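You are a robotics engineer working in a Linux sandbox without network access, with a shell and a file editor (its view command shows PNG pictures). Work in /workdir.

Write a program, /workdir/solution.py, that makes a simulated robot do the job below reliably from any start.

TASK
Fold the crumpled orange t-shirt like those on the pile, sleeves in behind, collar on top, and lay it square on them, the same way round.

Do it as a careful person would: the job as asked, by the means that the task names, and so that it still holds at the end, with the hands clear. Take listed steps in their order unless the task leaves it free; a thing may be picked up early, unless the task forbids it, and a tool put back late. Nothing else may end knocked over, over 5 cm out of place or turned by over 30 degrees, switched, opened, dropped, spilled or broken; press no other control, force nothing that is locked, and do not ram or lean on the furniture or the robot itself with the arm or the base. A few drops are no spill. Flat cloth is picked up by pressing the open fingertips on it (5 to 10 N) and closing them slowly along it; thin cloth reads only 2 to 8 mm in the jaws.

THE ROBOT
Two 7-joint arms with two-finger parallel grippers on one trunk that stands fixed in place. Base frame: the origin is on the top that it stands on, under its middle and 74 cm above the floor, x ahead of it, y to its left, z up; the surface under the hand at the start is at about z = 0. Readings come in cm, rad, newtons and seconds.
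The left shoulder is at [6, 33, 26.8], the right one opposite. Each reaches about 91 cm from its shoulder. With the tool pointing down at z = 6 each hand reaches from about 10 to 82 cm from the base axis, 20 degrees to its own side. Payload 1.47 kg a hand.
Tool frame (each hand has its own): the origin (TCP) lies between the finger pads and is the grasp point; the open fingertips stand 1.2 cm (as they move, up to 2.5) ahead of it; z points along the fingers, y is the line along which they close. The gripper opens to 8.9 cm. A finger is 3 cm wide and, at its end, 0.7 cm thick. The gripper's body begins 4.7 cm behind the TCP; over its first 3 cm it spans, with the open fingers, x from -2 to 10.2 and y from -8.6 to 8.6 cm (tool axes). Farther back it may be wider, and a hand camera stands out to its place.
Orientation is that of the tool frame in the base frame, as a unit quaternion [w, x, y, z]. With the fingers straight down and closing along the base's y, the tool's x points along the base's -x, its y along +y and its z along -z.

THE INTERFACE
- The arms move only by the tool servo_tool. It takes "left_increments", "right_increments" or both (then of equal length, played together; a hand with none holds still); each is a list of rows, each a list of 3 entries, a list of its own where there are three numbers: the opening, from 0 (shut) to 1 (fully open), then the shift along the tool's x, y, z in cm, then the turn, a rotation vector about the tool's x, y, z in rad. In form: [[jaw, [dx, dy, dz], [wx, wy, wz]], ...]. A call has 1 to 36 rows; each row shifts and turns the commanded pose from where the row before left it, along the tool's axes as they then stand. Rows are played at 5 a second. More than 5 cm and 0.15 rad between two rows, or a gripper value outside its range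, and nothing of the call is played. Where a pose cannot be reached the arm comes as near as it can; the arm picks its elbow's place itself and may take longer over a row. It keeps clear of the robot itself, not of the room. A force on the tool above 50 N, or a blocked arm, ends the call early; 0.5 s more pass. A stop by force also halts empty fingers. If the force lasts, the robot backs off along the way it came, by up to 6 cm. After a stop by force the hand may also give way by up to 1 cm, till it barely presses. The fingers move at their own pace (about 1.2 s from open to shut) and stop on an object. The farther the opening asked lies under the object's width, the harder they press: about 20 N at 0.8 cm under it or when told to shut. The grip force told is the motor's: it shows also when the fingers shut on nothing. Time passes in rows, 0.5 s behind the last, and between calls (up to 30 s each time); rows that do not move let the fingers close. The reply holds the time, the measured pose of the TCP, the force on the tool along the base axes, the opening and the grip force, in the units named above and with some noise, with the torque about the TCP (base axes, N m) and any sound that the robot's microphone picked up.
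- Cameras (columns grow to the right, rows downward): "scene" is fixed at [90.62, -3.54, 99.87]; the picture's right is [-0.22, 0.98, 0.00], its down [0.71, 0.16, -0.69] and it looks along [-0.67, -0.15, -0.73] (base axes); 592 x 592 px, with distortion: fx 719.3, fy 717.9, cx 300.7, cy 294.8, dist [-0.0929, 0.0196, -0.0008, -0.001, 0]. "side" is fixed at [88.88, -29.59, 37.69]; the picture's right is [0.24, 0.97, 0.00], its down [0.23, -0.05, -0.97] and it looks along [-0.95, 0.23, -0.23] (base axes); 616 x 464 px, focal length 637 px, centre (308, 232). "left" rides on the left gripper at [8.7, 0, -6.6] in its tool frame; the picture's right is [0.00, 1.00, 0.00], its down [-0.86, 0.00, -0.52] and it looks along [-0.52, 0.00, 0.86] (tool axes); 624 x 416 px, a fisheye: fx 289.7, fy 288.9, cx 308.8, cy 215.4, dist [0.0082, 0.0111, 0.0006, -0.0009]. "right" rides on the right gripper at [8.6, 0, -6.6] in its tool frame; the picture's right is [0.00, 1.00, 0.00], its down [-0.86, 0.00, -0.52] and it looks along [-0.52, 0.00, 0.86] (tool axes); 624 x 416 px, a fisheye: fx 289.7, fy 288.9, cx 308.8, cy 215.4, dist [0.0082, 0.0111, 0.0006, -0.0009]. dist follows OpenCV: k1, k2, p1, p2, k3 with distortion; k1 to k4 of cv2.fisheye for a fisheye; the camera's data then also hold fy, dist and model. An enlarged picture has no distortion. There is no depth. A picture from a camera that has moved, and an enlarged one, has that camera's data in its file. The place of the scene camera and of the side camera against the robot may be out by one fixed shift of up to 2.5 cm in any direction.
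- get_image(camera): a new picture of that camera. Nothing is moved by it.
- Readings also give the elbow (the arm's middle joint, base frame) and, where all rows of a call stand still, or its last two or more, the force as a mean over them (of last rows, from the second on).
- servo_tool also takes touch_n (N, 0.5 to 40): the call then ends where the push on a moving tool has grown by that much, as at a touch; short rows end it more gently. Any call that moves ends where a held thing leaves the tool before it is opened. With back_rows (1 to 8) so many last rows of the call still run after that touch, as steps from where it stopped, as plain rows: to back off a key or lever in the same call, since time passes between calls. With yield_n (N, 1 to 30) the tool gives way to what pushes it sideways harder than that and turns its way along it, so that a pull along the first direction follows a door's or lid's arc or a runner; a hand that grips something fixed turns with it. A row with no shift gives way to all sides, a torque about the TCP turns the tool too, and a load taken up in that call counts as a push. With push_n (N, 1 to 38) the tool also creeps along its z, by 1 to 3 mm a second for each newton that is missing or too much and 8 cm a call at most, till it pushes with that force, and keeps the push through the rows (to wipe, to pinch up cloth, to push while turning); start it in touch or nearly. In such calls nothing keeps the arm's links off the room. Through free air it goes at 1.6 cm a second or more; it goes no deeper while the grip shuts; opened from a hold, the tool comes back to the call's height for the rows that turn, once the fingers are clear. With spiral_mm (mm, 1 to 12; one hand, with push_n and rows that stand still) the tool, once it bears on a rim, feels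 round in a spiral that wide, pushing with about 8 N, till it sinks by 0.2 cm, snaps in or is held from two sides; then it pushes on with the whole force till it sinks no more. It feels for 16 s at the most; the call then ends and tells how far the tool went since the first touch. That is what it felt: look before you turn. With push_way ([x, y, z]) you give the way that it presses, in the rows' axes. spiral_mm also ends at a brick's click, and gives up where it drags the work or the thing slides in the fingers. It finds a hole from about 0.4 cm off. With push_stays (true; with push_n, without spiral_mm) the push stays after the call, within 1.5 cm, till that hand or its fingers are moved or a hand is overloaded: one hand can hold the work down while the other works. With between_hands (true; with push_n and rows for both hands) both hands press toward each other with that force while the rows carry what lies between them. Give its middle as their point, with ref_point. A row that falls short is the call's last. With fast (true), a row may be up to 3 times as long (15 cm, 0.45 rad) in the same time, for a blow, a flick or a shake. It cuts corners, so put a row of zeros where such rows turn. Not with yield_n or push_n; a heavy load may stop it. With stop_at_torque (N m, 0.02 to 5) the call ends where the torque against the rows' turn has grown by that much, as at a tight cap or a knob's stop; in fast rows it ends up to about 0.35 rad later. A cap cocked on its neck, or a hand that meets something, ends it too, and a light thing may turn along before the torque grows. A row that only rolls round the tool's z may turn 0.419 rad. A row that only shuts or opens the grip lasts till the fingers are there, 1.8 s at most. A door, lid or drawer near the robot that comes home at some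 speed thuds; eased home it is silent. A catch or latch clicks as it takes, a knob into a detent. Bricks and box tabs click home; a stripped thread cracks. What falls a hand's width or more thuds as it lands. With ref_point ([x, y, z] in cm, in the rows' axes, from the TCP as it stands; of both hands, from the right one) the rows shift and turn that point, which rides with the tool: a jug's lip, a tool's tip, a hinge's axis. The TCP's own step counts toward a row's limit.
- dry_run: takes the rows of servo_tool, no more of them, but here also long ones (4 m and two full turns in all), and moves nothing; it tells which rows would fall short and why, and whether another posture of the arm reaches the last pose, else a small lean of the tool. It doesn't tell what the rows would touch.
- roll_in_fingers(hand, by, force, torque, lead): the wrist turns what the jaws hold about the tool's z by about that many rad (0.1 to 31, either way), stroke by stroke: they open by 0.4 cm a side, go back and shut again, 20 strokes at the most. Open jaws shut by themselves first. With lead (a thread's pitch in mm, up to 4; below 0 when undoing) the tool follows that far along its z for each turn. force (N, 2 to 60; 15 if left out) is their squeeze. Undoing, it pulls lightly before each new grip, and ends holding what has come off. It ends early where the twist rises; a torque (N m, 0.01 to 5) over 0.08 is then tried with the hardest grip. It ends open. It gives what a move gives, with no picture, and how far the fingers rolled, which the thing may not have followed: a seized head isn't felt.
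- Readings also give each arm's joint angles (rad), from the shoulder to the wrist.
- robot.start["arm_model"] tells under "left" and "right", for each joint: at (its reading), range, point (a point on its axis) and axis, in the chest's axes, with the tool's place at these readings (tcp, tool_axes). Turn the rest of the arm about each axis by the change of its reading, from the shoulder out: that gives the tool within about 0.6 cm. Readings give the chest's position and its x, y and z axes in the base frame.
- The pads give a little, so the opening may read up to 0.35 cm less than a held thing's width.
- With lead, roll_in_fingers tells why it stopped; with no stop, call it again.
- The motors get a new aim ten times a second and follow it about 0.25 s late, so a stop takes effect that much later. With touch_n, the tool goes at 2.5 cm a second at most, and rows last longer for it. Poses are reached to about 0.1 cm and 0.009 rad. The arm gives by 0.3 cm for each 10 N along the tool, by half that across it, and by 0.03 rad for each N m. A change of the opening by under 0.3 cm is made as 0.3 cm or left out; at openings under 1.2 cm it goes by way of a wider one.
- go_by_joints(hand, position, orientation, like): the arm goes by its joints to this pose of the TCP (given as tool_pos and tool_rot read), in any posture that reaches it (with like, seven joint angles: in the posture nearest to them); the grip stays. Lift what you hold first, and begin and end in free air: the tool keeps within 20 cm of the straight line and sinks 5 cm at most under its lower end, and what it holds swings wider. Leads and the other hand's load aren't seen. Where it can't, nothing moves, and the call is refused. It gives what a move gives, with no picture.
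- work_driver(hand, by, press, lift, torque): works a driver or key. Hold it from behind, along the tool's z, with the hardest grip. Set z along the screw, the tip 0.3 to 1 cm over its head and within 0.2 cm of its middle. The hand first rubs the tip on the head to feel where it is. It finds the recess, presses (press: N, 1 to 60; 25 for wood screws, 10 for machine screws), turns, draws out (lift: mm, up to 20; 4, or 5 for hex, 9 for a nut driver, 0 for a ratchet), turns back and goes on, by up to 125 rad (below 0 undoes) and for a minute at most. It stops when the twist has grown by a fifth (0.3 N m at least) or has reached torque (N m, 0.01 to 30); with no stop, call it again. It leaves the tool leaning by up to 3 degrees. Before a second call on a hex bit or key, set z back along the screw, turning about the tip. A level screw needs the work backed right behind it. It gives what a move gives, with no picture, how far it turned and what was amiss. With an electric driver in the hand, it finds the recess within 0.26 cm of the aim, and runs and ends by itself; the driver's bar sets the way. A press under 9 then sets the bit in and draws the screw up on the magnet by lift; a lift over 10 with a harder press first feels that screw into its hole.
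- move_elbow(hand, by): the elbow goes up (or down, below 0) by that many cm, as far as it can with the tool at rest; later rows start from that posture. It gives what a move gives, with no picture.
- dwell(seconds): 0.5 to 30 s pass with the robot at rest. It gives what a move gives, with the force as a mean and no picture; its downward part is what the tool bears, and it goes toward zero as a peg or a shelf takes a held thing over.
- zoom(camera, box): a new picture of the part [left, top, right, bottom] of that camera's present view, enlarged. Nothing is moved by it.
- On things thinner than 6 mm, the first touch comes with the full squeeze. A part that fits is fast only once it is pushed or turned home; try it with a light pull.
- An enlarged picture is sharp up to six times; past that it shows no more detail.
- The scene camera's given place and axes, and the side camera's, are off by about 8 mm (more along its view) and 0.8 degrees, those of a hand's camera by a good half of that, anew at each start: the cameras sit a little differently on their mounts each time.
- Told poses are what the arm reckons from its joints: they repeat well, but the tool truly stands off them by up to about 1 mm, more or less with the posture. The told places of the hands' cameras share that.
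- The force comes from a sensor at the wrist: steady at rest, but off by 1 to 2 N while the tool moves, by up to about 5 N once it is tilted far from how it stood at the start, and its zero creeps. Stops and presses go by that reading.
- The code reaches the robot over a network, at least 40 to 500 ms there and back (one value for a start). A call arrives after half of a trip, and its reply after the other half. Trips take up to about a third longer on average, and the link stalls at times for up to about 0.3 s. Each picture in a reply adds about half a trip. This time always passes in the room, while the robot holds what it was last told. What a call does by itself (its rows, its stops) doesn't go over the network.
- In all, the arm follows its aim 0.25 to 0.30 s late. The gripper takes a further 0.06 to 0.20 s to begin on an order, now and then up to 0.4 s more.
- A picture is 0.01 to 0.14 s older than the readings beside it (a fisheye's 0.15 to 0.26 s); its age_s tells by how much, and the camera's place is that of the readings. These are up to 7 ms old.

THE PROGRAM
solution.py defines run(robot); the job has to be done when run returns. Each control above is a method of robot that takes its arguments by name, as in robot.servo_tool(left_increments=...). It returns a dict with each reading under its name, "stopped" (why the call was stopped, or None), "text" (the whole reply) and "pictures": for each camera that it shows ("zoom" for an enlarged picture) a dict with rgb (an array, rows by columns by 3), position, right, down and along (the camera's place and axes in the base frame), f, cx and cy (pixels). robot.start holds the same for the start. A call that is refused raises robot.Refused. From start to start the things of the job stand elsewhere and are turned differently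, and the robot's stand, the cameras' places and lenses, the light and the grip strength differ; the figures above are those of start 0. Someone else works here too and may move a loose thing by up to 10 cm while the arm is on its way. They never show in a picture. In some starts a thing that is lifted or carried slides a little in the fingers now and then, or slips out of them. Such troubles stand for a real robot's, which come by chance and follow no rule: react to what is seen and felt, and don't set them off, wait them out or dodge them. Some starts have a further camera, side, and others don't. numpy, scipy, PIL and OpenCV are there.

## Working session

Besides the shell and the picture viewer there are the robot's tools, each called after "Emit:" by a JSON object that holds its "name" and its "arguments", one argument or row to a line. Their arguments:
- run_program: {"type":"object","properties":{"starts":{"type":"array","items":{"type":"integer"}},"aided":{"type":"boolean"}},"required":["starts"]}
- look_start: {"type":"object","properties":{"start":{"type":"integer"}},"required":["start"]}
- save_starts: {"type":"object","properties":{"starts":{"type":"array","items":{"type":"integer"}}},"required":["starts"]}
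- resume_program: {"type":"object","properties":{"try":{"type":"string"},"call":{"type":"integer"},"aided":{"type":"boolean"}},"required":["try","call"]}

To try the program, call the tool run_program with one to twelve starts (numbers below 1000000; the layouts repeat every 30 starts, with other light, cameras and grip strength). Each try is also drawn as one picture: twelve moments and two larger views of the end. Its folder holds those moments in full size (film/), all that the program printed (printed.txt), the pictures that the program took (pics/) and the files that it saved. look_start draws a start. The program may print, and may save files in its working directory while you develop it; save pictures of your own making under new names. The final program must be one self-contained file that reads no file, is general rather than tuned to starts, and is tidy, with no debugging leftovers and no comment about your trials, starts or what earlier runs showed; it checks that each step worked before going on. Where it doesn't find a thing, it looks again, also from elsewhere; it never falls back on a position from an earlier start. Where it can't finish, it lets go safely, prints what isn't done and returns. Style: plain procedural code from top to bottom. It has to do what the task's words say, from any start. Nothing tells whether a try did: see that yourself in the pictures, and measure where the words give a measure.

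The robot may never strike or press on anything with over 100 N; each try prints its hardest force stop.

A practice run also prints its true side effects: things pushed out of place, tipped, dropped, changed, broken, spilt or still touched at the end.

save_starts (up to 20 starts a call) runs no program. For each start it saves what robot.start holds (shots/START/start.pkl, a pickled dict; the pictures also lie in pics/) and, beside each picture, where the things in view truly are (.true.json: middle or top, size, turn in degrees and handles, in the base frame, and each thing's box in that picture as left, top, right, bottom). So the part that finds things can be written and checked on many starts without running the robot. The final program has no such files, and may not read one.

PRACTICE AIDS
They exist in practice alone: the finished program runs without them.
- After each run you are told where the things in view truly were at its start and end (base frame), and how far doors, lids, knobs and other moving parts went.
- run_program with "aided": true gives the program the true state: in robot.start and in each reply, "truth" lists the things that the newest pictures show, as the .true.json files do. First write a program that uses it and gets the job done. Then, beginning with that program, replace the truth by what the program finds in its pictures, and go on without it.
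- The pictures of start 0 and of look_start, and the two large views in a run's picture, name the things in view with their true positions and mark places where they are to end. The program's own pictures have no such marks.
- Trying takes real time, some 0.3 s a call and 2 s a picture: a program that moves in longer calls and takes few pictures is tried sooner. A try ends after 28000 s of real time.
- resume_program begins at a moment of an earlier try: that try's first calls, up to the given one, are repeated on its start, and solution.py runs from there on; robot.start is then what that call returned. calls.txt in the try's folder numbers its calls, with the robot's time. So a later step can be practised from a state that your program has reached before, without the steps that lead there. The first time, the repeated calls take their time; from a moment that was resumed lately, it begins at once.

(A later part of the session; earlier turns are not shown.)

```bash
cd /workdir; ls; ls dev; wc -l dev/p*.py; cat dev/build.sh; cat dev/variants.py
```

```text
dev
pics
runs
shots
solution.py
start0
a.png
a.py
b.png
big.py
bk.py
build.sh
c.png
cam.py
data.pkl
data.py
e1.py
e2.py
e3.py
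end.py
fake.py
kin.py
lib0.py
lk.py
m_left.png
m_right.png
m_scene.png
mont.py
off.py
p0_dev.py
p1_motion.py
p2_029.py
p2_old.py
p2_view.py
p3_029.py
p3_hands.py
p3_old.py
p4_029.py
p4_foldhold.py
p4_old.py
p4_spread.py
p4_steps.py
piles.json
replay.py
rows.py
sheet.py
state.py
sum.py
synth.py
t.py
v.sh
variants.py
x1.py
    74 dev/p0_dev.py
   288 dev/p1_motion.py
   233 dev/p2_029.py
   217 dev/p2_old.py
   253 dev/p2_view.py
   242 dev/p3_029.py
   244 dev/p3_hands.py
   185 dev/p3_old.py
   539 dev/p4_029.py
   464 dev/p4_foldhold.py
   363 dev/p4_old.py
   500 dev/p4_spread.py
   552 dev/p4_steps.py
  4154 total
cd /workdir; cat dev/p1_motion.py dev/p0_dev.py dev/variants.py dev/p2_view.py dev/p3_hands.py dev/p4_steps.py > solution.py; python3 -m py_compile solution.py && rm -rf __pycache__
P.update({"force": 1, "keep": 1})
```

```bash
cd /workdir; cat dev/p1_motion.py; cat dev/p0_dev.py
```

```text
import numpy as np
import cv2
from scipy import ndimage
from scipy.spatial import cKDTree
from scipy.spatial.transform import Rotation as Rot

# A pose is [x, y, z, yaw, lean x, lean y, jaw] in cm and degrees; x, y and z are those of the shut
# fingertips. With no lean the fingers point straight down; the lean is the way that the wrist tips
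# over. Yaw is not wrapped.
HANDS = ("left", "right")
SIDE = {"left": 1, "right": -1}
FINGERTIPS = np.array([0, 0, 2.45])  # in the tool frame, with the jaws half shut or more
FULL_OPENING = 8.9
FINGERS_DOWN = np.diag([-1.0, 1.0, -1.0])
# Balls that cover an arm which stands straight up: link, place from the shoulder, radius.
ARM_BALLS = np.array([
    (0, 0, 0, -24, 6), (0, 0, 0, -18, 4.8), (0, 0, 0, -12, 4.8), (1, 0, -1, -5, 5), (1, 0, -2, 0, 5),
    (2, 0, 8, 0, 5), (2, 0, 8, 8, 5), (2, 0, 2, 13, 5), (3, 0, 0, 19, 5), (3, 3, -4, 25, 5),
    (3, 5.2, -5, 29.3, 5), (4, 5.2, 5, 29.3, 5), (4, 2, 7, 35, 5), (4, -2.5, 7, 40, 4.5),
    (4, -2.5, 0, 42, 4.8), (5, -2.5, -1, 49, 4.6), (5, -2.5, -5, 56, 4), (5, -2.5, -6.5, 63.6, 4.2),
    (6, -2.5, 1, 63.6, 4.6), (6, -10.1, 0, 62, 4.6), (6, -10.1, 0, 68, 4.4)])
# Balls that cover a gripper, in the tool frame: place, shift along y when fully open, radius.
HAND_BALLS = np.array([
    (0, 0, -14, 0, 4.5), (0, 2.5, -9, 0, 4), (0, -2.5, -9, 0, 4), (-4.5, 0, -9, 0, 2.6), (5, 0, -10, 0, 2),
    (8.7, 0, -7.5, 0, 2.4), (0, 3, -4, 3.8, 1.8), (0, -3, -4, -3.8, 1.8), (0, 0.5, 0, 4.4, 1.5),
    (0, -0.5, 0, -4.4, 1.5)])
RADII = np.r_[ARM_BALLS[:, 4], HAND_BALLS[:, 4]]
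MAST = np.array([(0, 0, 1, 4.8), (1, 0, 9, 4), (-5, 0, 9, 3.5)] + [(-0.1 * z, 0, z, 2.5) for z in range(14, 95, 4)])
ROOM = 3.0  # cm that a route should leave to all obstacles

W = {}  # what is known at present: the robot, its last readings, the room


def learn_arms(start):
    """Works out each arm's joint axes in the posture where all joints read zero."""
    W["arm"] = {}
    for hand in HANDS:
        model = start["arm_model"][hand]
        axes = np.array(model["axis"], float)
        arm = {"axes": axes / np.linalg.norm(axes, axis=1, keepdims=True), "range": np.array(model["range"]),
               "points": np.array(model["point"]) + start["chest position"]}
        turns, shifts = link_frames(arm, -np.array(model["at"])[None])
        turns, shifts = turns[0], shifts[0]
        arm["points"] = np.einsum("kij,kj->ki", turns[:7], arm["points"]) + shifts[:7]
        arm["axes"] = np.einsum("kij,kj->ki", turns[:7], arm["axes"])
        arm["tcp"] = turns[7] @ (np.array(model["tcp"]) + start["chest position"]) + shifts[7]
        arm["tool"] = turns[7] @ np.array(model["tool_axes"]).T
        arm["tips"] = arm["tcp"] + arm["tool"] @ FINGERTIPS
        W["arm"][hand] = arm


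def link_frames(arm, q):
    """The turn and shift of every link for each row of joint angles."""
    turns, shifts = [np.tile(np.eye(3), (len(q), 1, 1))], [np.zeros((len(q), 3))]
    for k in range(7):
        cross = np.cross(np.eye(3), arm["axes"][k])
        angle = q[:, k, None, None]
        turn = np.eye(3) + np.sin(angle) * cross + (1 - np.cos(angle)) * (cross @ cross)
        shifts.append(shifts[-1] + np.einsum("nij,nj->ni", turns[-1], arm["points"][k] - turn @ arm["points"][k]))
        turns.append(turns[-1] @ turn)
    return np.stack(turns, 1), np.stack(shifts, 1)


def orientation(poses):
    poses = np.atleast_2d(poses)
    lean = np.radians(np.c_[-poses[:, 5], poses[:, 4], np.zeros(len(poses))])
    return Rot.from_rotvec(lean) * Rot.from_euler("z", poses[:, 3], degrees=True) * Rot.from_matrix(FINGERS_DOWN)


def tool_turn(hand):
    return Rot.from_quat(np.roll(W["now"][hand + "_tool_rot"], -1))


def joints(hand):
    return np.array(W["now"][hand + "_joint angles"], float)


def foot(hand):
    return W["arm"][hand]["points"][0, :2]


def pose_of(hand):
    """The measured pose, with the yaw counted on as far as the last joint is wound."""
    turn = tool_turn(hand)
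    place = W["now"][hand + "_tool_pos"] + turn.apply(FINGERTIPS)
    up = turn.apply([0, 0, -1])
    lean = up[:2] / max(np.hypot(*up[:2]), 1e-9) * np.degrees(np.arccos(np.clip(up[2], -1, 1)))
    across = Rot.from_rotvec(np.radians([lean[1], -lean[0], 0])).apply(turn.apply([0, 1, 0]))
    yaw = np.degrees(np.arctan2(-across[0], across[1]))
    reach = place[:2] + 27 * up[:2] - foot(hand)
    wound = np.degrees(np.arctan2(reach[1], reach[0]) + SIDE[hand] * joints(hand)[6]) + 180
    return np.r_[place, yaw + 360 * round((wound - yaw) / 360), lean, W["jaw"][hand]]


def follow(hand, q, paths):
    """Joint angles along each path as the servo picks them, and how far it misses each pose."""
    arm, q = W["arm"][hand], np.tile(q, (len(paths), 1))
    aims = orientation(paths.reshape(-1, 7)).as_matrix().reshape(*paths.shape[:2], 3, 3)
    turns, shifts = link_frames(arm, q)
    tips = turns[:, 7] @ arm["tips"] + shifts[:, 7]
    angles, misses = [], []
    for k in range(paths.shape[1]):
        for share in (1 / 3, 1 / 2, 1, 1):
            axes = np.einsum("nkij,kj->nki", turns[:, :7], arm["axes"])
            points = np.einsum("nkij,kj->nki", turns[:, :7], arm["points"]) + shifts[:, :7]
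            twist = Rot.from_matrix(aims[:, k] @ (turns[:, 7] @ arm["tool"]).transpose(0, 2, 1)).as_rotvec()
            error = share * np.c_[(paths[:, k, :3] - tips) / 100, twist]
            jacobian = np.concatenate([np.cross(axes, tips[:, None] - points) / 100, axes], 2)
            gram = jacobian.transpose(0, 2, 1) @ jacobian + 1e-4 * np.eye(6)
            q = q + np.clip(jacobian @ np.linalg.solve(gram, error[..., None]), -0.5, 0.5)[..., 0]
            turns, shifts = link_frames(arm, q)
            tips = turns[:, 7] @ arm["tips"] + shifts[:, 7]
        angles.append(q)
        misses.append(np.linalg.norm(paths[:, k, :3] - tips, axis=1))
    return np.stack(angles, 1), np.stack(misses, 1)


def balls(hand, q, jaw):
    """The centres of the balls that cover arm and gripper, for each row of joint angles."""
    arm = W["arm"][hand]
    turns, shifts = link_frames(arm, q)
    link = np.r_[ARM_BALLS[:, 0], np.full(len(HAND_BALLS), 7)].astype(int)
    local = HAND_BALLS[:, :3] + jaw[:, None, None] * np.outer(HAND_BALLS[:, 3], [0, 1, 0])
    rest = np.concatenate([np.tile(ARM_BALLS[:, 1:4] + arm["points"][0], (len(q), 1, 1)),
                           local @ arm["tool"].T + arm["tcp"]], 1)
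    return np.einsum("nkij,nkj->nki", turns[:, link], rest) + shifts[:, link]


def gaps(a, a_radii, b, b_radii):
    """The least gap between two sets of balls."""
    squares = (a * a).sum(-1)[..., :, None] + (b * b).sum(-1)[..., None, :] - 2 * a @ np.swapaxes(b, -1, -2)
    return (np.sqrt(np.maximum(squares, 0)) - a_radii[:, None] - b_radii).min((-1, -2))


def room_for(hand, paths):
    """The balls at each pose of each path, and the room in cm that is left there to each limit and obstacle."""
    q, miss = follow(hand, joints(hand), paths)
    c = balls(hand, q.reshape(-1, 7), paths[..., 6].ravel()).reshape(*q.shape[:2], -1, 3)
    low, high = W["arm"][hand]["range"].T
    return c, np.stack([
        5 - 5 * miss,
        75 - np.linalg.norm(c[..., 19, :] - W["arm"][hand]["points"][0], axis=-1),
        np.minimum(25 * np.minimum(q - low, high - q).min(-1), 0.3 + 8 * q[..., 5]),
        np.minimum(gaps(c[..., 16:, :], RADII[16:], c[..., :8, :], RADII[:8]) - 1.3,
                   gaps(c[..., 21:, :], RADII[21:], c[..., 8:15, :], RADII[8:15])),
        gaps(c[..., 5:, :], RADII[5:], MAST[:, :3], MAST[:, 3]),
        np.minimum(c[..., 0] - RADII - W["walls"][0], W["walls"][1] - c[..., 0] - RADII + 1).min(-1),
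        2 * (c[..., 5:-2, 2] - RADII[5:-2]).min(-1),
        gaps(c[..., 5:-2, :], RADII[5:-2], W["things"][:, :3], W["things"][:, 3]) + 2], -1)


def spread(hand, routes, counts):
    """Fills in the poses between the corners of each route, from where the hand stands."""
    corners = np.concatenate([np.tile(pose_of(hand), (len(routes), 1, 1)), routes], 1)
    return np.concatenate([a[:, None] + (b - a)[:, None] * (np.arange(1, n + 1) / n)[:, None]
                           for a, b, n in zip(corners.transpose(1, 0, 2), routes.transpose(1, 0, 2), counts)], 1)


def leg_rows(routes, step, turn):
    """How many rows each leg of the routes takes at so many cm and degrees a row."""
    counts = 1
    for hand, options in routes.items():
        legs = np.diff(np.concatenate([np.tile(pose_of(hand), (len(options), 1, 1)), options], 1), axis=1)
        need = np.maximum(np.linalg.norm(legs[..., :3], axis=-1) / step, np.linalg.norm(legs[..., 3:6], axis=-1) / turn)
        counts = np.maximum(counts, np.ceil(need.max(0)).astype(int))
    return counts


def leeway(*spans):
    """Ways in which a route may be bent: one for each entry, of each corner, that has a span."""
    spans = np.array(spans, float)
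    return np.array([np.where(np.arange(spans.size) == k, spans.ravel(), 0).reshape(spans.shape)
                     for k in np.flatnonzero(spans)]).reshape(-1, *spans.shape)


def lack(rooms):
    return np.maximum(ROOM - rooms, 0).reshape(len(rooms), -1)


def bend(routes, ways, counts):
    """Bends both hands' routes, as little as it takes, till they leave room. Gives routes, room and their cost."""
    split = len(ways["left"])
    amounts, best = np.zeros(split + len(ways["right"])), None
    for attempt in range(9):
        bent, c, rooms = {}, {}, {}
        for hand, own in zip(HANDS, (amounts[:split], amounts[split:])):
            nudges = own + 0.05 * np.eye(len(own) + 1, len(own), -1)
            bent[hand] = routes[hand] + np.tensordot(nudges, ways[hand], 1)
            c[hand], rooms[hand] = room_for(hand, spread(hand, bent[hand], counts))
        lefts = np.r_[0:split + 1, np.zeros(len(amounts) - split, int)]
        rights = np.r_[np.zeros(split + 1, int), 1:len(amounts) - split + 1]
        apart = gaps(c["left"][lefts], RADII, c["right"][rights], RADII)[..., None] - 0.5
        both = np.concatenate([rooms["left"][lefts], rooms["right"][rights], apart], -1)
        room = both[0].min()
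        cost = 2 * max(ROOM - room, 0) + 0.1 * amounts @ amounts
        if best is None or cost < best[2]:
            best = {hand: bent[hand][0] for hand in HANDS}, room, cost
            W["explain"] = "it%d bend %.1f " % (attempt, amounts @ amounts) + " ".join("%s%s %.1f@%d" % ("LR="[k // 8], "reach stretch joints self mast walls table things".split()[k % 8] if k < 16 else "", both[0, :, k].min(), np.searchsorted(np.cumsum(counts), both[0, :, k].argmin() + 1)) for k in range(17) if both[0, :, k].min() < 2.2)  #DEV
        if room > ROOM - 0.7 or not len(amounts) or room < -25 + 4 * min(attempt, 5):
            break
        lacks = lack(both)
        slopes = (lacks[1:] - lacks[0]) / 0.05
        step = np.linalg.solve(slopes @ slopes.T + 0.6 * np.eye(len(amounts)), slopes @ lacks[0] + 0.2 * amounts)
        amounts = amounts - step / max(1, np.abs(step).max() / 0.8)
    return best


def choose(options):
    """Picks and bends a route for each hand, out of its list of (route, ways to bend it, cost)."""
    routes = {hand: np.array([option[0] for option in options[hand]], float) for hand in HANDS}
    counts = leg_rows(routes, 7, 30)
    c, costs = {}, {}
    for hand in HANDS:
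        c[hand], rooms = room_for(hand, spread(hand, routes[hand], counts))
        costs[hand] = lack(rooms).max(1) + [option[2] for option in options[hand]]
    crowding = np.array([lack(gaps(each, RADII, c["right"], RADII)).max(1) for each in c["left"]])
    totals, best = np.add.outer(costs["left"], costs["right"]) + 0.7 * crowding, None
    for k in np.argsort(totals, axis=None)[:3]:
        picks = {hand: options[hand][i] for hand, i in zip(HANDS, np.unravel_index(k, totals.shape))}
        picked = {hand: np.array(picks[hand][0], float) for hand in HANDS}
        bent, room, cost = bend(picked, {hand: picks[hand][1] for hand in HANDS},
                                leg_rows({hand: picked[hand][None] for hand in HANDS}, 7, 30))
        cost += sum(picks[hand][2] for hand in HANDS)
        if best is None or cost < best["cost"]:
            best = {"routes": bent, "room": room, "cost": cost}
            best["explain"] = W["explain"]  #DEV
        if best["room"] > ROOM - 1.2:
            break
    return best


def move(routes, step=4.6, turn=8.0, rows=1, **options):
    """Plays the hands' routes together, at least `rows` rows to a leg. False if the robot stopped short.

    Where cloth slips out of a hand, that is noted and the routes are played to their end."""
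    routes = {hand: np.array(route, float).reshape(1, -1, 7) for hand, route in routes.items()}
    counts = np.maximum(leg_rows(routes, step, turn), rows)
    paths = {hand: spread(hand, route, counts)[0] for hand, route in routes.items()}
    longest = 3 if options.get("fast") else 1
    done = 0
    while done < counts.sum():
        parts, increments = {hand: path[done:done + 36] for hand, path in paths.items()}, {}
        for hand, part in parts.items():
            turns = Rot.concatenate([tool_turn(hand), orientation(part)])
            places = np.vstack([pose_of(hand)[:3], part[:, :3]]) - turns.apply(FINGERTIPS)
            shifts = turns[:-1].inv().apply(np.diff(places, axis=0))
            twists = (turns[:-1].inv() * turns[1:]).as_rotvec()
            shifts[0] *= min(1, 4.95 * longest / max(np.linalg.norm(shifts[0]), 1e-9))
            twists[0] *= min(1, 0.149 * longest / max(np.linalg.norm(twists[0]), 1e-9))
            increments[hand + "_increments"] = [[float(np.clip(jaw, 0, 1)), s.tolist(), t.tolist()]
                                                for jaw, s, t in zip(part[:, 6], shifts, twists)]
        W["now"] = W["robot"].servo_tool(**increments, **options)
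        why = W["now"]["stopped"]
        off = sum(np.linalg.norm(part[:, :3] - pose_of(hand)[:3], axis=1) for hand, part in parts.items())
        last = int(np.argmin(off)) if why else len(off) - 1
        W["jaw"].update({hand: float(part[last, 6]) for hand, part in parts.items()})
        note_reply(paths)  #DEV
        if why and "left the tool" in why:
            W["slipped"] = True
        elif why or (off[last] > 2.5 and "push_n" not in options):
            return False
        done += last + 1
    return True


def changed(pose, **parts):
    """A copy of the pose with some of xy, z, yaw, lean and jaw replaced."""
    pose = np.array(pose, float)
    for name, where in (("xy", slice(0, 2)), ("z", 2), ("yaw", 3), ("lean", slice(4, 6)), ("jaw", 6)):
        if name in parts:
            pose[where] = parts[name]
    return pose


def heading(degrees):
    return np.array([np.cos(np.radians(degrees)), np.sin(np.radians(degrees))])


def bearing(vector):
    return np.degrees(np.arctan2(vector[1], vector[0]))


def unit(vector):
    return np.asarray(vector, float) / max(np.linalg.norm(vector), 1e-9)


def normal(vector):
    return np.array([-vector[1], vector[0]])
import time as _time
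_T0 = _time.time()
P = {"margin": 0.5, "closing": 3, "release": 0.45, "sleeve": 4.2, "hem": 3.4, "half": 4.2, "packet": 3.0, "lean": 25, "bend": 0.3, "drop": 2.0,
     "slack": 3.0, "wipe": 2.5, "flat": 0.8, "lax": 1.4, "over": 1.0, "lay lean": 0, "steps": 17, "hem x": 11.0, "corner": 2.8, "taper": 1.2,
     "collar first": 1, "collar half": 25.2, "half margin": 0.6, "half drop": 3.5, "half wipe": 2.5, "packet margin": 0.5, "packet wipe": 3,
     "half cost": [8, 4, 0], "packet cost": [2, 0.5, 0], "inset": 2.0, "push lean": 12, "slide": 11, "lift": 20, "taut": 0.3, "pile y": 42,
     "floor": 0.1, "half back": [6, 7.5, 9], "half taut": 0.2, "half lean": 25, "shares": [0.2, 0.5, 0.6, 0.85, 1, 1], "half hang": 20, "open steps": 9, "pull": 2.5, "far lean": 27, "turn r": 8, "turn n": 6, "turn up": 0.15, "hem spare": 3.9, "free": 15.8, "scoop": 4.6, "scoop margin": -0.6, "hang lean": 30}
P.update({"hem x": 8.7, "top x": 8.0, "top z": 45, "hem z": 2, "slant": 25, "packet length": 22.8, "half back": [4, 5.5], "loss": 1.0, "half": 3.6, "half drop": 3.2, "half hang": 15,
     "half lean": 28, "hem spare": 3.3, "collar spare": 6, "shift": 0.0, "over": 1.2, "pile lean": 40, "pile hang": 15, "scoop": 4.4, "sink": 2.5, "steps": 15})
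VARIANTS = {}
def log(*a):
    with open("log.txt", "a") as f:
        print("[%5.1f %4.0f]" % (W["now"]["time"], _time.time() - _T0), *a, file=f)
def note_reply(paths=None):
    n = W["now"]
    log("   ", *["%s %s g%.2f F%s q%s" % (h[0], np.round(pose_of(h)[:6], 1).tolist(), n[h + "_finger_gap"], n[h + "_ft_force"], np.round(joints(h), 2).tolist()) for h in (paths or HANDS)])
    for l in n["text"].split("\n"):
        if "reach" in l or "stopp" in l or "sound" in l or "heard" in l:
            log("    !!", l[:150])
def truth():
    for t in W.get("truth") or []:
        if t["name"] == "orange t-shirt":
            return {k: t.get(k) for k in ("own_corners", "neck", "top_z", "lies_open", "centre")}
def truth_now():
    if not W["robot"].start.get("truth") or not P.get("peek", 1):
        return ""
    take_picture("scene")
    return truth()
def keep(name, image):
    W["kept"] = W.get("kept", 0) + 1
    cv2.imwrite("v%02d_%s.png" % (W["kept"], name), image[:, :, ::-1] if image.ndim == 3 else image)
def show(view, near=None):
    im = np.ascontiguousarray((np.clip(view, 0, 1.3) * 190).astype(np.uint8))
    if near is None:
        return im
    r, c = ((near - MAP_FROM) / CELL).astype(int) + 100
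    return cv2.resize(np.pad(im, ((100, 100), (100, 100), (0, 0)))[r - 80:r + 80, c - 80:c + 80], (250, 250), interpolation=cv2.INTER_CUBIC)
def dev_look(views, cloth):
    import pickle
    im = show((views[0][0] + views[1][0]) / 2)[100:350, 165:455].copy()
    box = box_of(cloth["mask"]) if cloth else {}
    if cloth:
        cv2.putText(im, "a%d p%d %.1fx%.1f f%.2f" % (cloth["area"], cloth["print"], box["width"], box["length"], box["fill"]), (3, 244), 0, 0.45, (0, 0, 200), 1)
    keep(W["stage"].replace(" ", "_"), im)
    log("LOOK", W["kept"], W["stage"].replace(" ", "_"), "area %d print %d call %d" % (cloth["area"] if cloth else 0, cloth["print"] if cloth else 0, W["robot"].calls), {k: np.round(v, 2).tolist() for k, v in box.items()}, truth())
    pickle.dump(dict({k: v for k, v in W.items() if k not in ("robot", "now", "truth")}, call=W["robot"].calls), open("state%02d.pkl" % W["kept"], "wb"), protocol=2)
def dev_end():
    if P.get("end look", 1):
        views = [top_view(take_picture(hand), 0.5) for hand in HANDS]
        dev_look(views, find_cloth(views))
class Counting:
    def __init__(s, robot, calls=0):
        s.robot, s.calls, s.start, s.Refused = robot, calls, robot.start, robot.Refused
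    def __getattr__(s, name):
        def call(**k):
            r = getattr(s.robot, name)(**k)
            s.calls += 1
            return r
        return call
STATE = None
def dev_setup(robot):
    import pickle, base64
    if STATE:
        W.update(pickle.loads(base64.b64decode(STATE)))
        W.update(robot=Counting(robot, W.get("call", 0)), now=robot.start, kept=0)
        P.update(RESUME)
        if "by time" in P:
            P.update(P["by time"][min(P["by time"], key=lambda t: abs(t - robot.start["time"]))])
            log("P", {k: v for k, v in P.items() if k != "by time"})
        return True
    p = np.array(robot.start["left_tool_pos"] + robot.start["right_tool_pos"])
    W["sid"] = int(np.argmin(np.linalg.norm(np.array(IDS) - p, axis=1)))
    P.update(VARIANTS.get(W["sid"], {}))
IDS = [[38.83, 5.23, 32.39, 40.5, -36.6, 28.96], [46.22, 2.26, 30.47, 34.26, -31.12, 35.69], [38.93, 4.39, 30.16, 45.87, -43.17, 28.98], [46.25, -1.87, 35.98, 42.48, -34.94, 30.66], [38.79, -5.26, 29.04, 41.56, -47.56, 34.35], [38.46, -7.33, 33.71, 40.67, -44.2, 28.57], [39.06, -2.67, 35.45, 37.1, -43.67, 30.26], [49.11, 1.58, 31.29, 42.64, -45.25, 32.78], [53.83, -2.22, 26.16, 42.32, -48.48, 32.9], [38.71, -5.88, 31.0, 37.78, -51.77, 35.28], [48.85, 3.41, 26.74, 44.14, -46.5, 28.18], [31.95, -2.87, 36.68, 40.65, -49.55, 29.57], [38.54, -6.91, 34.78, 41.8, -48.52, 27.9], [41.72, 20.03, 31.31, 36.69, -13.68, 36.27], [36.5, 14.16, 36.08, 42.66, -17.89, 27.89], [35.49, 16.52, 33.05, 36.28, -14.76, 32.55], [46.66, 20.85, 26.18, 42.69, -17.97, 27.01], [46.27, -1.86, 35.39, 34.18, -45.37, 34.69], [46.24, -2.01, 32.89, 40.37, -51.8, 31.95], [38.88, -4.73, 29.6, 41.49, -48.83, 29.57], [46.3, -1.92, 28.72, 31.49, -46.46, 28.82], [39.01, 3.44, 31.14, 36.56, -28.33, 35.58], [45.57, -8.14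, 25.97, 33.25, -51.33, 36.75], [38.94, 4.31, 32.47, 45.03, -36.76, 27.5], [42.98, 17.11, 29.65, 44.12, -13.74, 27.5], [31.79, -3.89, 36.65, 38.27, -51.37, 35.12], [40.07, 23.19, 33.9, 41.42, -20.65, 31.22], [46.26, 2.81, 35.17, 38.05, -37.48, 30.49], [46.17, 3.2, 26.36, 33.98, -31.4, 35.17], [42.58, 18.07, 30.44, 37.66, -10.65, 36.11]]
```

```bash
cd /workdir; cat dev/p2_view.py
```

```text
CELL = 0.25  # cm to a cell of the map of the table; rows run along x, columns along y
MAP_FROM = np.array([-25.0, -80.0])
MAP_SHAPE = (400, 640)
PLACES = MAP_FROM + CELL * np.indices(MAP_SHAPE).transpose(1, 2, 0)
HEM_WIDTH, SLEEVE_SPAN, SHIRT_LENGTH = 33.0, 51.0, 45.2  # of the shirt as it lies flat
FOLDED = (21.3, 23.6)  # about the width and length of a folded shirt
STRIP = 19.4  # between the folds of its sides; it spreads a little as it is folded further
PRINT_MARGINS = (14.5, 10.6, 7.4, 10.6)  # from the middle of its print to the collar, a side, the fold and a side
BODY_ROWS = np.arange(5.0, 20.0, 2)  # distances from the hem at which the body's sides are clear of the sleeves
# The outline of neck and shoulders, across and along the shirt from the middle between the collar's points.
NECK = np.array([(sign * across, along) for sign in (1, -1) for across, along in
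                 ((1, -1.3), (3, -1), (5.8, 0), (7.5, -0.9), (9.5, -1.9), (11.5, -2.9), (13.5, -3.9))])


def take_picture(camera):
    reply = W["robot"].get_image(camera=camera)
    W["truth"] = reply.get("truth")  #DEV
    return reply["pictures"][camera]


def top_view(picture, height):
    """A hand camera's picture as a map of the level at that height, and the cells that it shows."""
    offset = np.dstack([PLACES, np.full(MAP_SHAPE, height)]) - picture["position"]
    x, y, z = offset @ picture["right"], offset @ picture["down"], offset @ picture["along"]
    radius = np.hypot(x, y) + 1e-9
    angle = np.arctan2(radius, z)
    scale = angle * np.polyval(np.r_[picture["dist"][::-1], 1], angle ** 2) / radius
    columns, rows = picture["cx"] + picture["f"] * x * scale, picture["cy"] + picture["fy"] * y * scale
    rgb = np.ascontiguousarray(picture["rgb"])
    view = cv2.remap(rgb, columns.astype(np.float32), rows.astype(np.float32), cv2.INTER_LINEAR)
    seen = (angle < 1.04) & (rows > 1) & (rows < len(rgb) - 2) & (columns > 1) & (columns < rgb.shape[1] - 2)
    view = cv2.GaussianBlur(view.astype(np.float32), (0, 0), 0.7) + 1
    pale = seen & (view[..., 2] > 0.6 * view[..., 0]) & (PLACES[..., 0] < 48)
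    bright = view[pale].sum(1) > np.median(view[pale].sum(1))
    return view / np.median(view[pale][bright], axis=0), seen


def orange(view):
    red, green, blue = view.transpose(2, 0, 1)
    return (green < 0.7 * red) & (blue < 0.6 * red) & (red > 0.15)


def depth_in(mask):
    """How far each cell lies inside the mask, in cm; below zero outside."""
    inside, outside = (cv2.distanceTransform(m.astype(np.uint8), cv2.DIST_L2, 0) for m in (mask, ~mask))
    return CELL * np.where(mask, inside - 0.5, 0.5 - outside)


def value_at(field, places):
    cells = (np.asarray(places, float) - MAP_FROM) / CELL
    return ndimage.map_coordinates(field, np.moveaxis(cells, -1, 0), order=1, mode="nearest")


def blobs(mask, least):
    """The connected parts of a mask that cover at least so many square cm, the largest first."""
    labels, count = ndimage.label(mask)
    areas = np.bincount(labels.ravel(), minlength=count + 1)[1:] * CELL ** 2
    return [labels == k + 1 for k in np.argsort(-areas) if areas[k] >= least]


def box_of(mask, along=None):
    """Middle, direction, width and length of the smallest rectangle round a mask, and how full it is."""
    points = PLACES[mask].astype(np.float32)
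    middle, (length, width), angle = cv2.minAreaRect(points)
    way = heading(angle)
    if width > length if along is None else abs(way @ along) < 0.707:
        way, width, length = normal(way), length, width
    if along is not None and way @ along < 0:
        way = -way
    width, length = width + CELL, length + CELL
    return {"middle": np.array(middle), "along": way, "width": width, "length": length,
            "fill": len(points) * CELL ** 2 / (width * length)}


def beyond_box(box, places):
    """How far places lie outside a rectangle; below zero inside."""
    offset = places - box["middle"]
    return np.maximum(np.abs(offset @ box["along"]) - box["length"] / 2,
                      np.abs(offset @ normal(box["along"])) - box["width"] / 2)


def find_table_end(views):
    """Where the table ends ahead, and whether a board stands there rather than the grey floor lying beyond."""
    x, middle = PLACES[:, 0, 0], np.abs(PLACES[0, :, 1]) < 24
    bare = np.hstack([np.where((view[..., 1:2] < 0.58 * view[..., :1]), 1.0, view)[:, middle] for view, _ in views])
    profile = np.log(np.median(bare, axis=1))
    steps = np.abs(ndimage.gaussian_filter1d(profile, 2, axis=0, order=1)).sum(1) * ((x > 40) & (x < 71))
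    end = np.argmax(steps > 0.6 * steps.max())
    end += np.argmax(steps[end:end + 8])
    red, _, blue = np.median(profile[end + 4:end + 16], axis=0)
    return x[end], red - blue > 0.3


def find_print(view, seen, near=None):
    """The rectangle of a whole white print that lies on orange cloth, or None."""
    cloth = orange(view) & seen
    holes = ndimage.binary_fill_holes(cloth) & ~cloth
    for hole in blobs(holes, 60):
        box = box_of(hole)
        if box["fill"] > 0.82 and box["length"] < 14 and (near is None or np.linalg.norm(box["middle"] - near) < 14):
            return box
    return None


def find_clutter(views):
    """Places round the rims of dark things, such as a basket, that stand on the table near the work."""
    dark = np.all([(view.max(2) < 0.62) & ~ndimage.binary_fill_holes(orange(view)) & seen for view, seen in views], 0)
    dark &= (PLACES[..., 0] > 12) & (PLACES[..., 0] < min(W["end"] - 2, 50)) & (np.abs(PLACES[..., 1]) < 44)
    places = [np.zeros((0, 2))]
    for part in blobs(ndimage.binary_opening(dark, iterations=3), 60):
        low, high = PLACES[part].min(0) + 3, PLACES[part].max(0) - 3
        grid = np.mgrid[low[0]:high[0]:6j, low[1]:high[1]:3j]
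        places.append(grid.reshape(2, -1).T)
    return np.vstack(places)


def find_cloth(views):
    """The shirt's silhouette from both hands' views, with its outline and how much of the print shows."""
    fields, weights, holes = [], [], []
    for view, seen in views:
        cloth = orange(view) & seen & (PLACES[..., 0] < W["end"] + (-0.5 if W["board"] else 3))
        cloth = ndimage.binary_opening(cloth & (beyond_box(W["pile"], PLACES) > 0.6), iterations=1)
        holes.append(ndimage.binary_fill_holes(cloth) & ~cloth & (view[..., 2] > 0.55 * view[..., 0]))
        fields.append(np.clip(depth_in(ndimage.binary_fill_holes(cloth)), -4, 4))
        weights.append(np.clip(depth_in(seen), 0.001, 2))
    field = np.average(fields, axis=0, weights=weights)
    parts = blobs((field > 0) & (beyond_box(W["pile"], PLACES) > 0.6), 60)
    clear = [(part & (beyond_box(W["pile"], PLACES) > 6) & (np.abs(PLACES[..., 1]) < 42)).sum() for part in parts]
    if not parts or max(clear) * CELL ** 2 < 40:
        return None
    mask = ndimage.binary_fill_holes(parts[int(np.argmax(clear))])
    contour = max(cv2.findContours(mask.astype(np.uint8), cv2.RETR_EXTERNAL, cv2.CHAIN_APPROX_NONE)[0], key=len)
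    outline = ndimage.gaussian_filter1d(MAP_FROM + CELL * contour[:, 0, ::-1], 1.5, axis=0, mode="wrap")
    normals = np.roll(outline, -3, 0) - np.roll(outline, 3, 0)
    normals = np.c_[normals[:, 1], -normals[:, 0]] / (np.linalg.norm(normals, axis=1, keepdims=True) + 1e-9)
    normals *= np.sign(np.sum((outline - outline.mean(0)) * normals))
    known = depth_in(views[0][1] | views[1][1])
    real = (value_at(known, outline) > 0.8) & (outline[:, 0] < W["end"] - 0.8)
    return {"mask": mask, "depth": depth_in(mask), "area": mask.sum() * CELL ** 2, "middle": PLACES[mask].mean(0),
            "outline": (outline + 0.5 * CELL * normals)[real],
            "print": min((hole & mask).sum() for hole in holes) * CELL ** 2}


def find_corners(cloth):
    """The silhouette's jutting corners: place, the way into the cloth, and the share of a disc that cloth fills."""
    inside = PLACES[cloth["mask"]][::3]
    tree, corners = cKDTree(inside), []
    shares = 3 * CELL ** 2 * tree.query_ball_point(cloth["outline"], 4.5, return_length=True) / (np.pi * 4.5 ** 2)
    for k in np.argsort(shares):
        tip = cloth["outline"][k]
        if shares[k] < 0.43 and all(np.linalg.norm(tip - other[0]) > 5 for other in corners):
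            corners.append((tip, unit(inside[tree.query_ball_point(tip, 4.5)].mean(0) - tip), shares[k]))
    return corners


def edge_along(depth, start, way):
    """How far a silhouette reaches from a place inside it along a direction."""
    steps = np.arange(0, 60, 0.1)
    return steps[np.argmax(value_at(depth, start + steps[:, None] * way) < 0)]


def way_into(cloth, a, b):
    """The direction square to the line from a to b in which most of the cloth lies."""
    way = normal(unit(a - b))
    return way if (cloth["middle"] - a) @ way > 0 else -way


def find_hems(cloth, corners):
    """Straight edges between two square corners with straight sides, as (misfit, a, b); the likeliest hem comes first."""
    hems, rows, steps = [], np.arange(3, 16), np.arange(20)
    for k, (a, _, a_share) in enumerate(corners):
        for b, _, b_share in corners[:k]:
            width, along = np.linalg.norm(a - b), way_into(cloth, a, b)
            if cloth["area"] < 780 or not 24 < width < 38 or max(a_share, b_share) > 0.4:
                continue
            edge = value_at(cloth["depth"], np.linspace(a, b, len(steps)))
            dent = np.abs(edge - np.polyval(np.polyfit(steps, edge, 2), steps))[2:-2].max()
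            sides = value_at(cloth["depth"], np.array([a, b]) + rows[:, None, None] * along)
            slopes, offsets = np.polyfit(rows, sides, 1)
            crook = np.abs(sides - np.outer(rows, slopes) - offsets).mean()
            hems.append((0.7 * np.abs(edge).mean() + 0.8 * dent + 4 * crook + 3 * abs(slopes.sum())
                         + abs(slopes[0] - slopes[1]) + abs(width - HEM_WIDTH) / 8, a, b))
    log("  hems", [(round(m, 1), a.round().tolist(), b.round().tolist()) for m, a, b in sorted(hems, key=lambda hem: hem[0])[:2]], "corners", [(t.round().tolist(), round(float(s), 2)) for t, _, s in corners])  #DEV
    return sorted((hem for hem in hems if hem[0] < 3.15), key=lambda hem: hem[0])


def side_edges(cloth, shirt, sign, rows):
    """How far the cloth reaches to one side of the shirt's middle line, at some distances from its hem."""
    across = sign * normal(shirt["along"])
    return np.array([edge_along(cloth["depth"], shirt["hem"] + row * shirt["along"], across) for row in rows])


def extent(cloth, origin, way):
    return ((PLACES[cloth["mask"]] - origin) @ way).max()


def find_neck(cloth, shirt):
    """Where the outline of neck and shoulders fits best at the far end of the shirt, and its misfit there."""
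    frame, fits = np.array([normal(shirt["along"]), shirt["along"]]), []
    places = shirt["hem"] + np.mgrid[-4:4.1:0.25, 38:49:0.25].reshape(2, -1).T @ frame
    for turn in range(-9, 10, 3):
        way = heading(bearing(shirt["along"]) + turn)
        outlines = places[:, None] + NECK @ np.array([normal(way), way])
        misfits = np.minimum(np.abs(value_at(cloth["depth"], outlines)), 1.2).mean(1) + 0.005 * abs(turn)
        fits.append((places[np.argmin(misfits)], misfits.min()))
    return min(fits, key=lambda fit: fit[1])


def measure_flat(cloth, a, b):
    """The middle line and size of a shirt that lies flat with its hem from a to b; None if it doesn't lie so."""
    shirt = {"hem": (a + b) / 2, "along": way_into(cloth, a, b)}
    for _ in range(2):
        left, right = (side_edges(cloth, shirt, sign, BODY_ROWS) for sign in (1, -1))
        slope, offset = np.polyfit(BODY_ROWS, (left - right) / 2, 1)
        across = normal(shirt["along"])
        shirt = {"hem": shirt["hem"] + offset * across, "along": unit(shirt["along"] + slope * across)}
    neck, misfit = find_neck(cloth, shirt)
    if misfit < 0.42:
        waist = shirt["hem"] + 10 * shirt["along"]
        shirt = {"hem": waist - 10 * unit(neck - waist), "along": unit(neck - waist)}
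    length = extent(cloth, shirt["hem"], shirt["along"])
    body = np.array([side_edges(cloth, shirt, sign, BODY_ROWS) for sign in (1, -1)])
    shoulders = [side_edges(cloth, shirt, sign, [length - 7])[0] for sign in (1, -1)]
    sleeves = [extent(cloth, shirt["hem"], sign * normal(shirt["along"])) for sign in (1, -1)]
    overhangs = extent(cloth, 0, (1, 0)) > W["end"] + 0.5
    log("  flat? area %d length %.1f neck %.2f %s sleeves %s shoulders %s body %s" % (cloth["area"], length, misfit, neck.round(1), np.round(sleeves, 1), np.round(shoulders, 1), body.round(1).tolist()))  #DEV
    if (cloth["area"] < 1340 or not 40 < length < 49 or misfit > (0.7 if overhangs else 0.5) or min(shoulders) < 14
            or min(sleeves) < 18.3 or np.median(body.sum(0)) < 32 or np.abs(body - 16.8).max() > 2.4):
        return None
    return dict(shirt, length=length, half=np.median(body))


def measure_pile(pictures, near):
    """The pile's rectangle, with `along` toward the collar, its top and its print, from two pictures; or None."""
    marks = [find_print(*top_view(picture, 3), near) for picture in pictures]
    if None in marks:
        return None
    rays = [(picture["position"][:2] - mark["middle"]) / (picture["position"][2] - 3)
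            for picture, mark in zip(pictures, marks)]
    rise = (marks[0]["middle"] - marks[1]["middle"]) @ (rays[1] - rays[0]) / np.sum((rays[1] - rays[0]) ** 2)
    mark = (marks[0]["middle"] + marks[1]["middle"] + rise * (rays[0] + rays[1])) / 2
    solid = np.all([ndimage.binary_fill_holes(orange(top_view(picture, 3 + rise)[0])) for picture in pictures], 0)
    ways = [heading(bearing(marks[0]["along"]) + turn) for turn in (0, 90, 180, 270)]
    reaches = np.array([edge_along(depth_in(solid), mark, way) for way in ways])
    misfits = [np.minimum(np.abs(np.roll(reaches, -k) - PRINT_MARGINS), 4).sum() for k in range(4)]
    along = ways[int(np.argmin(misfits))]
    rough = {"middle": mark + 4.1 * along, "along": along, "width": FOLDED[0], "length": FOLDED[1]}
    parts = blobs(solid & (beyond_box(rough, PLACES) < 4), 300)
    if min(misfits) > 9 or not parts:
        return None
    return dict(box_of(parts[0], along), top=3 + rise, mark=mark, rough=rough)
```

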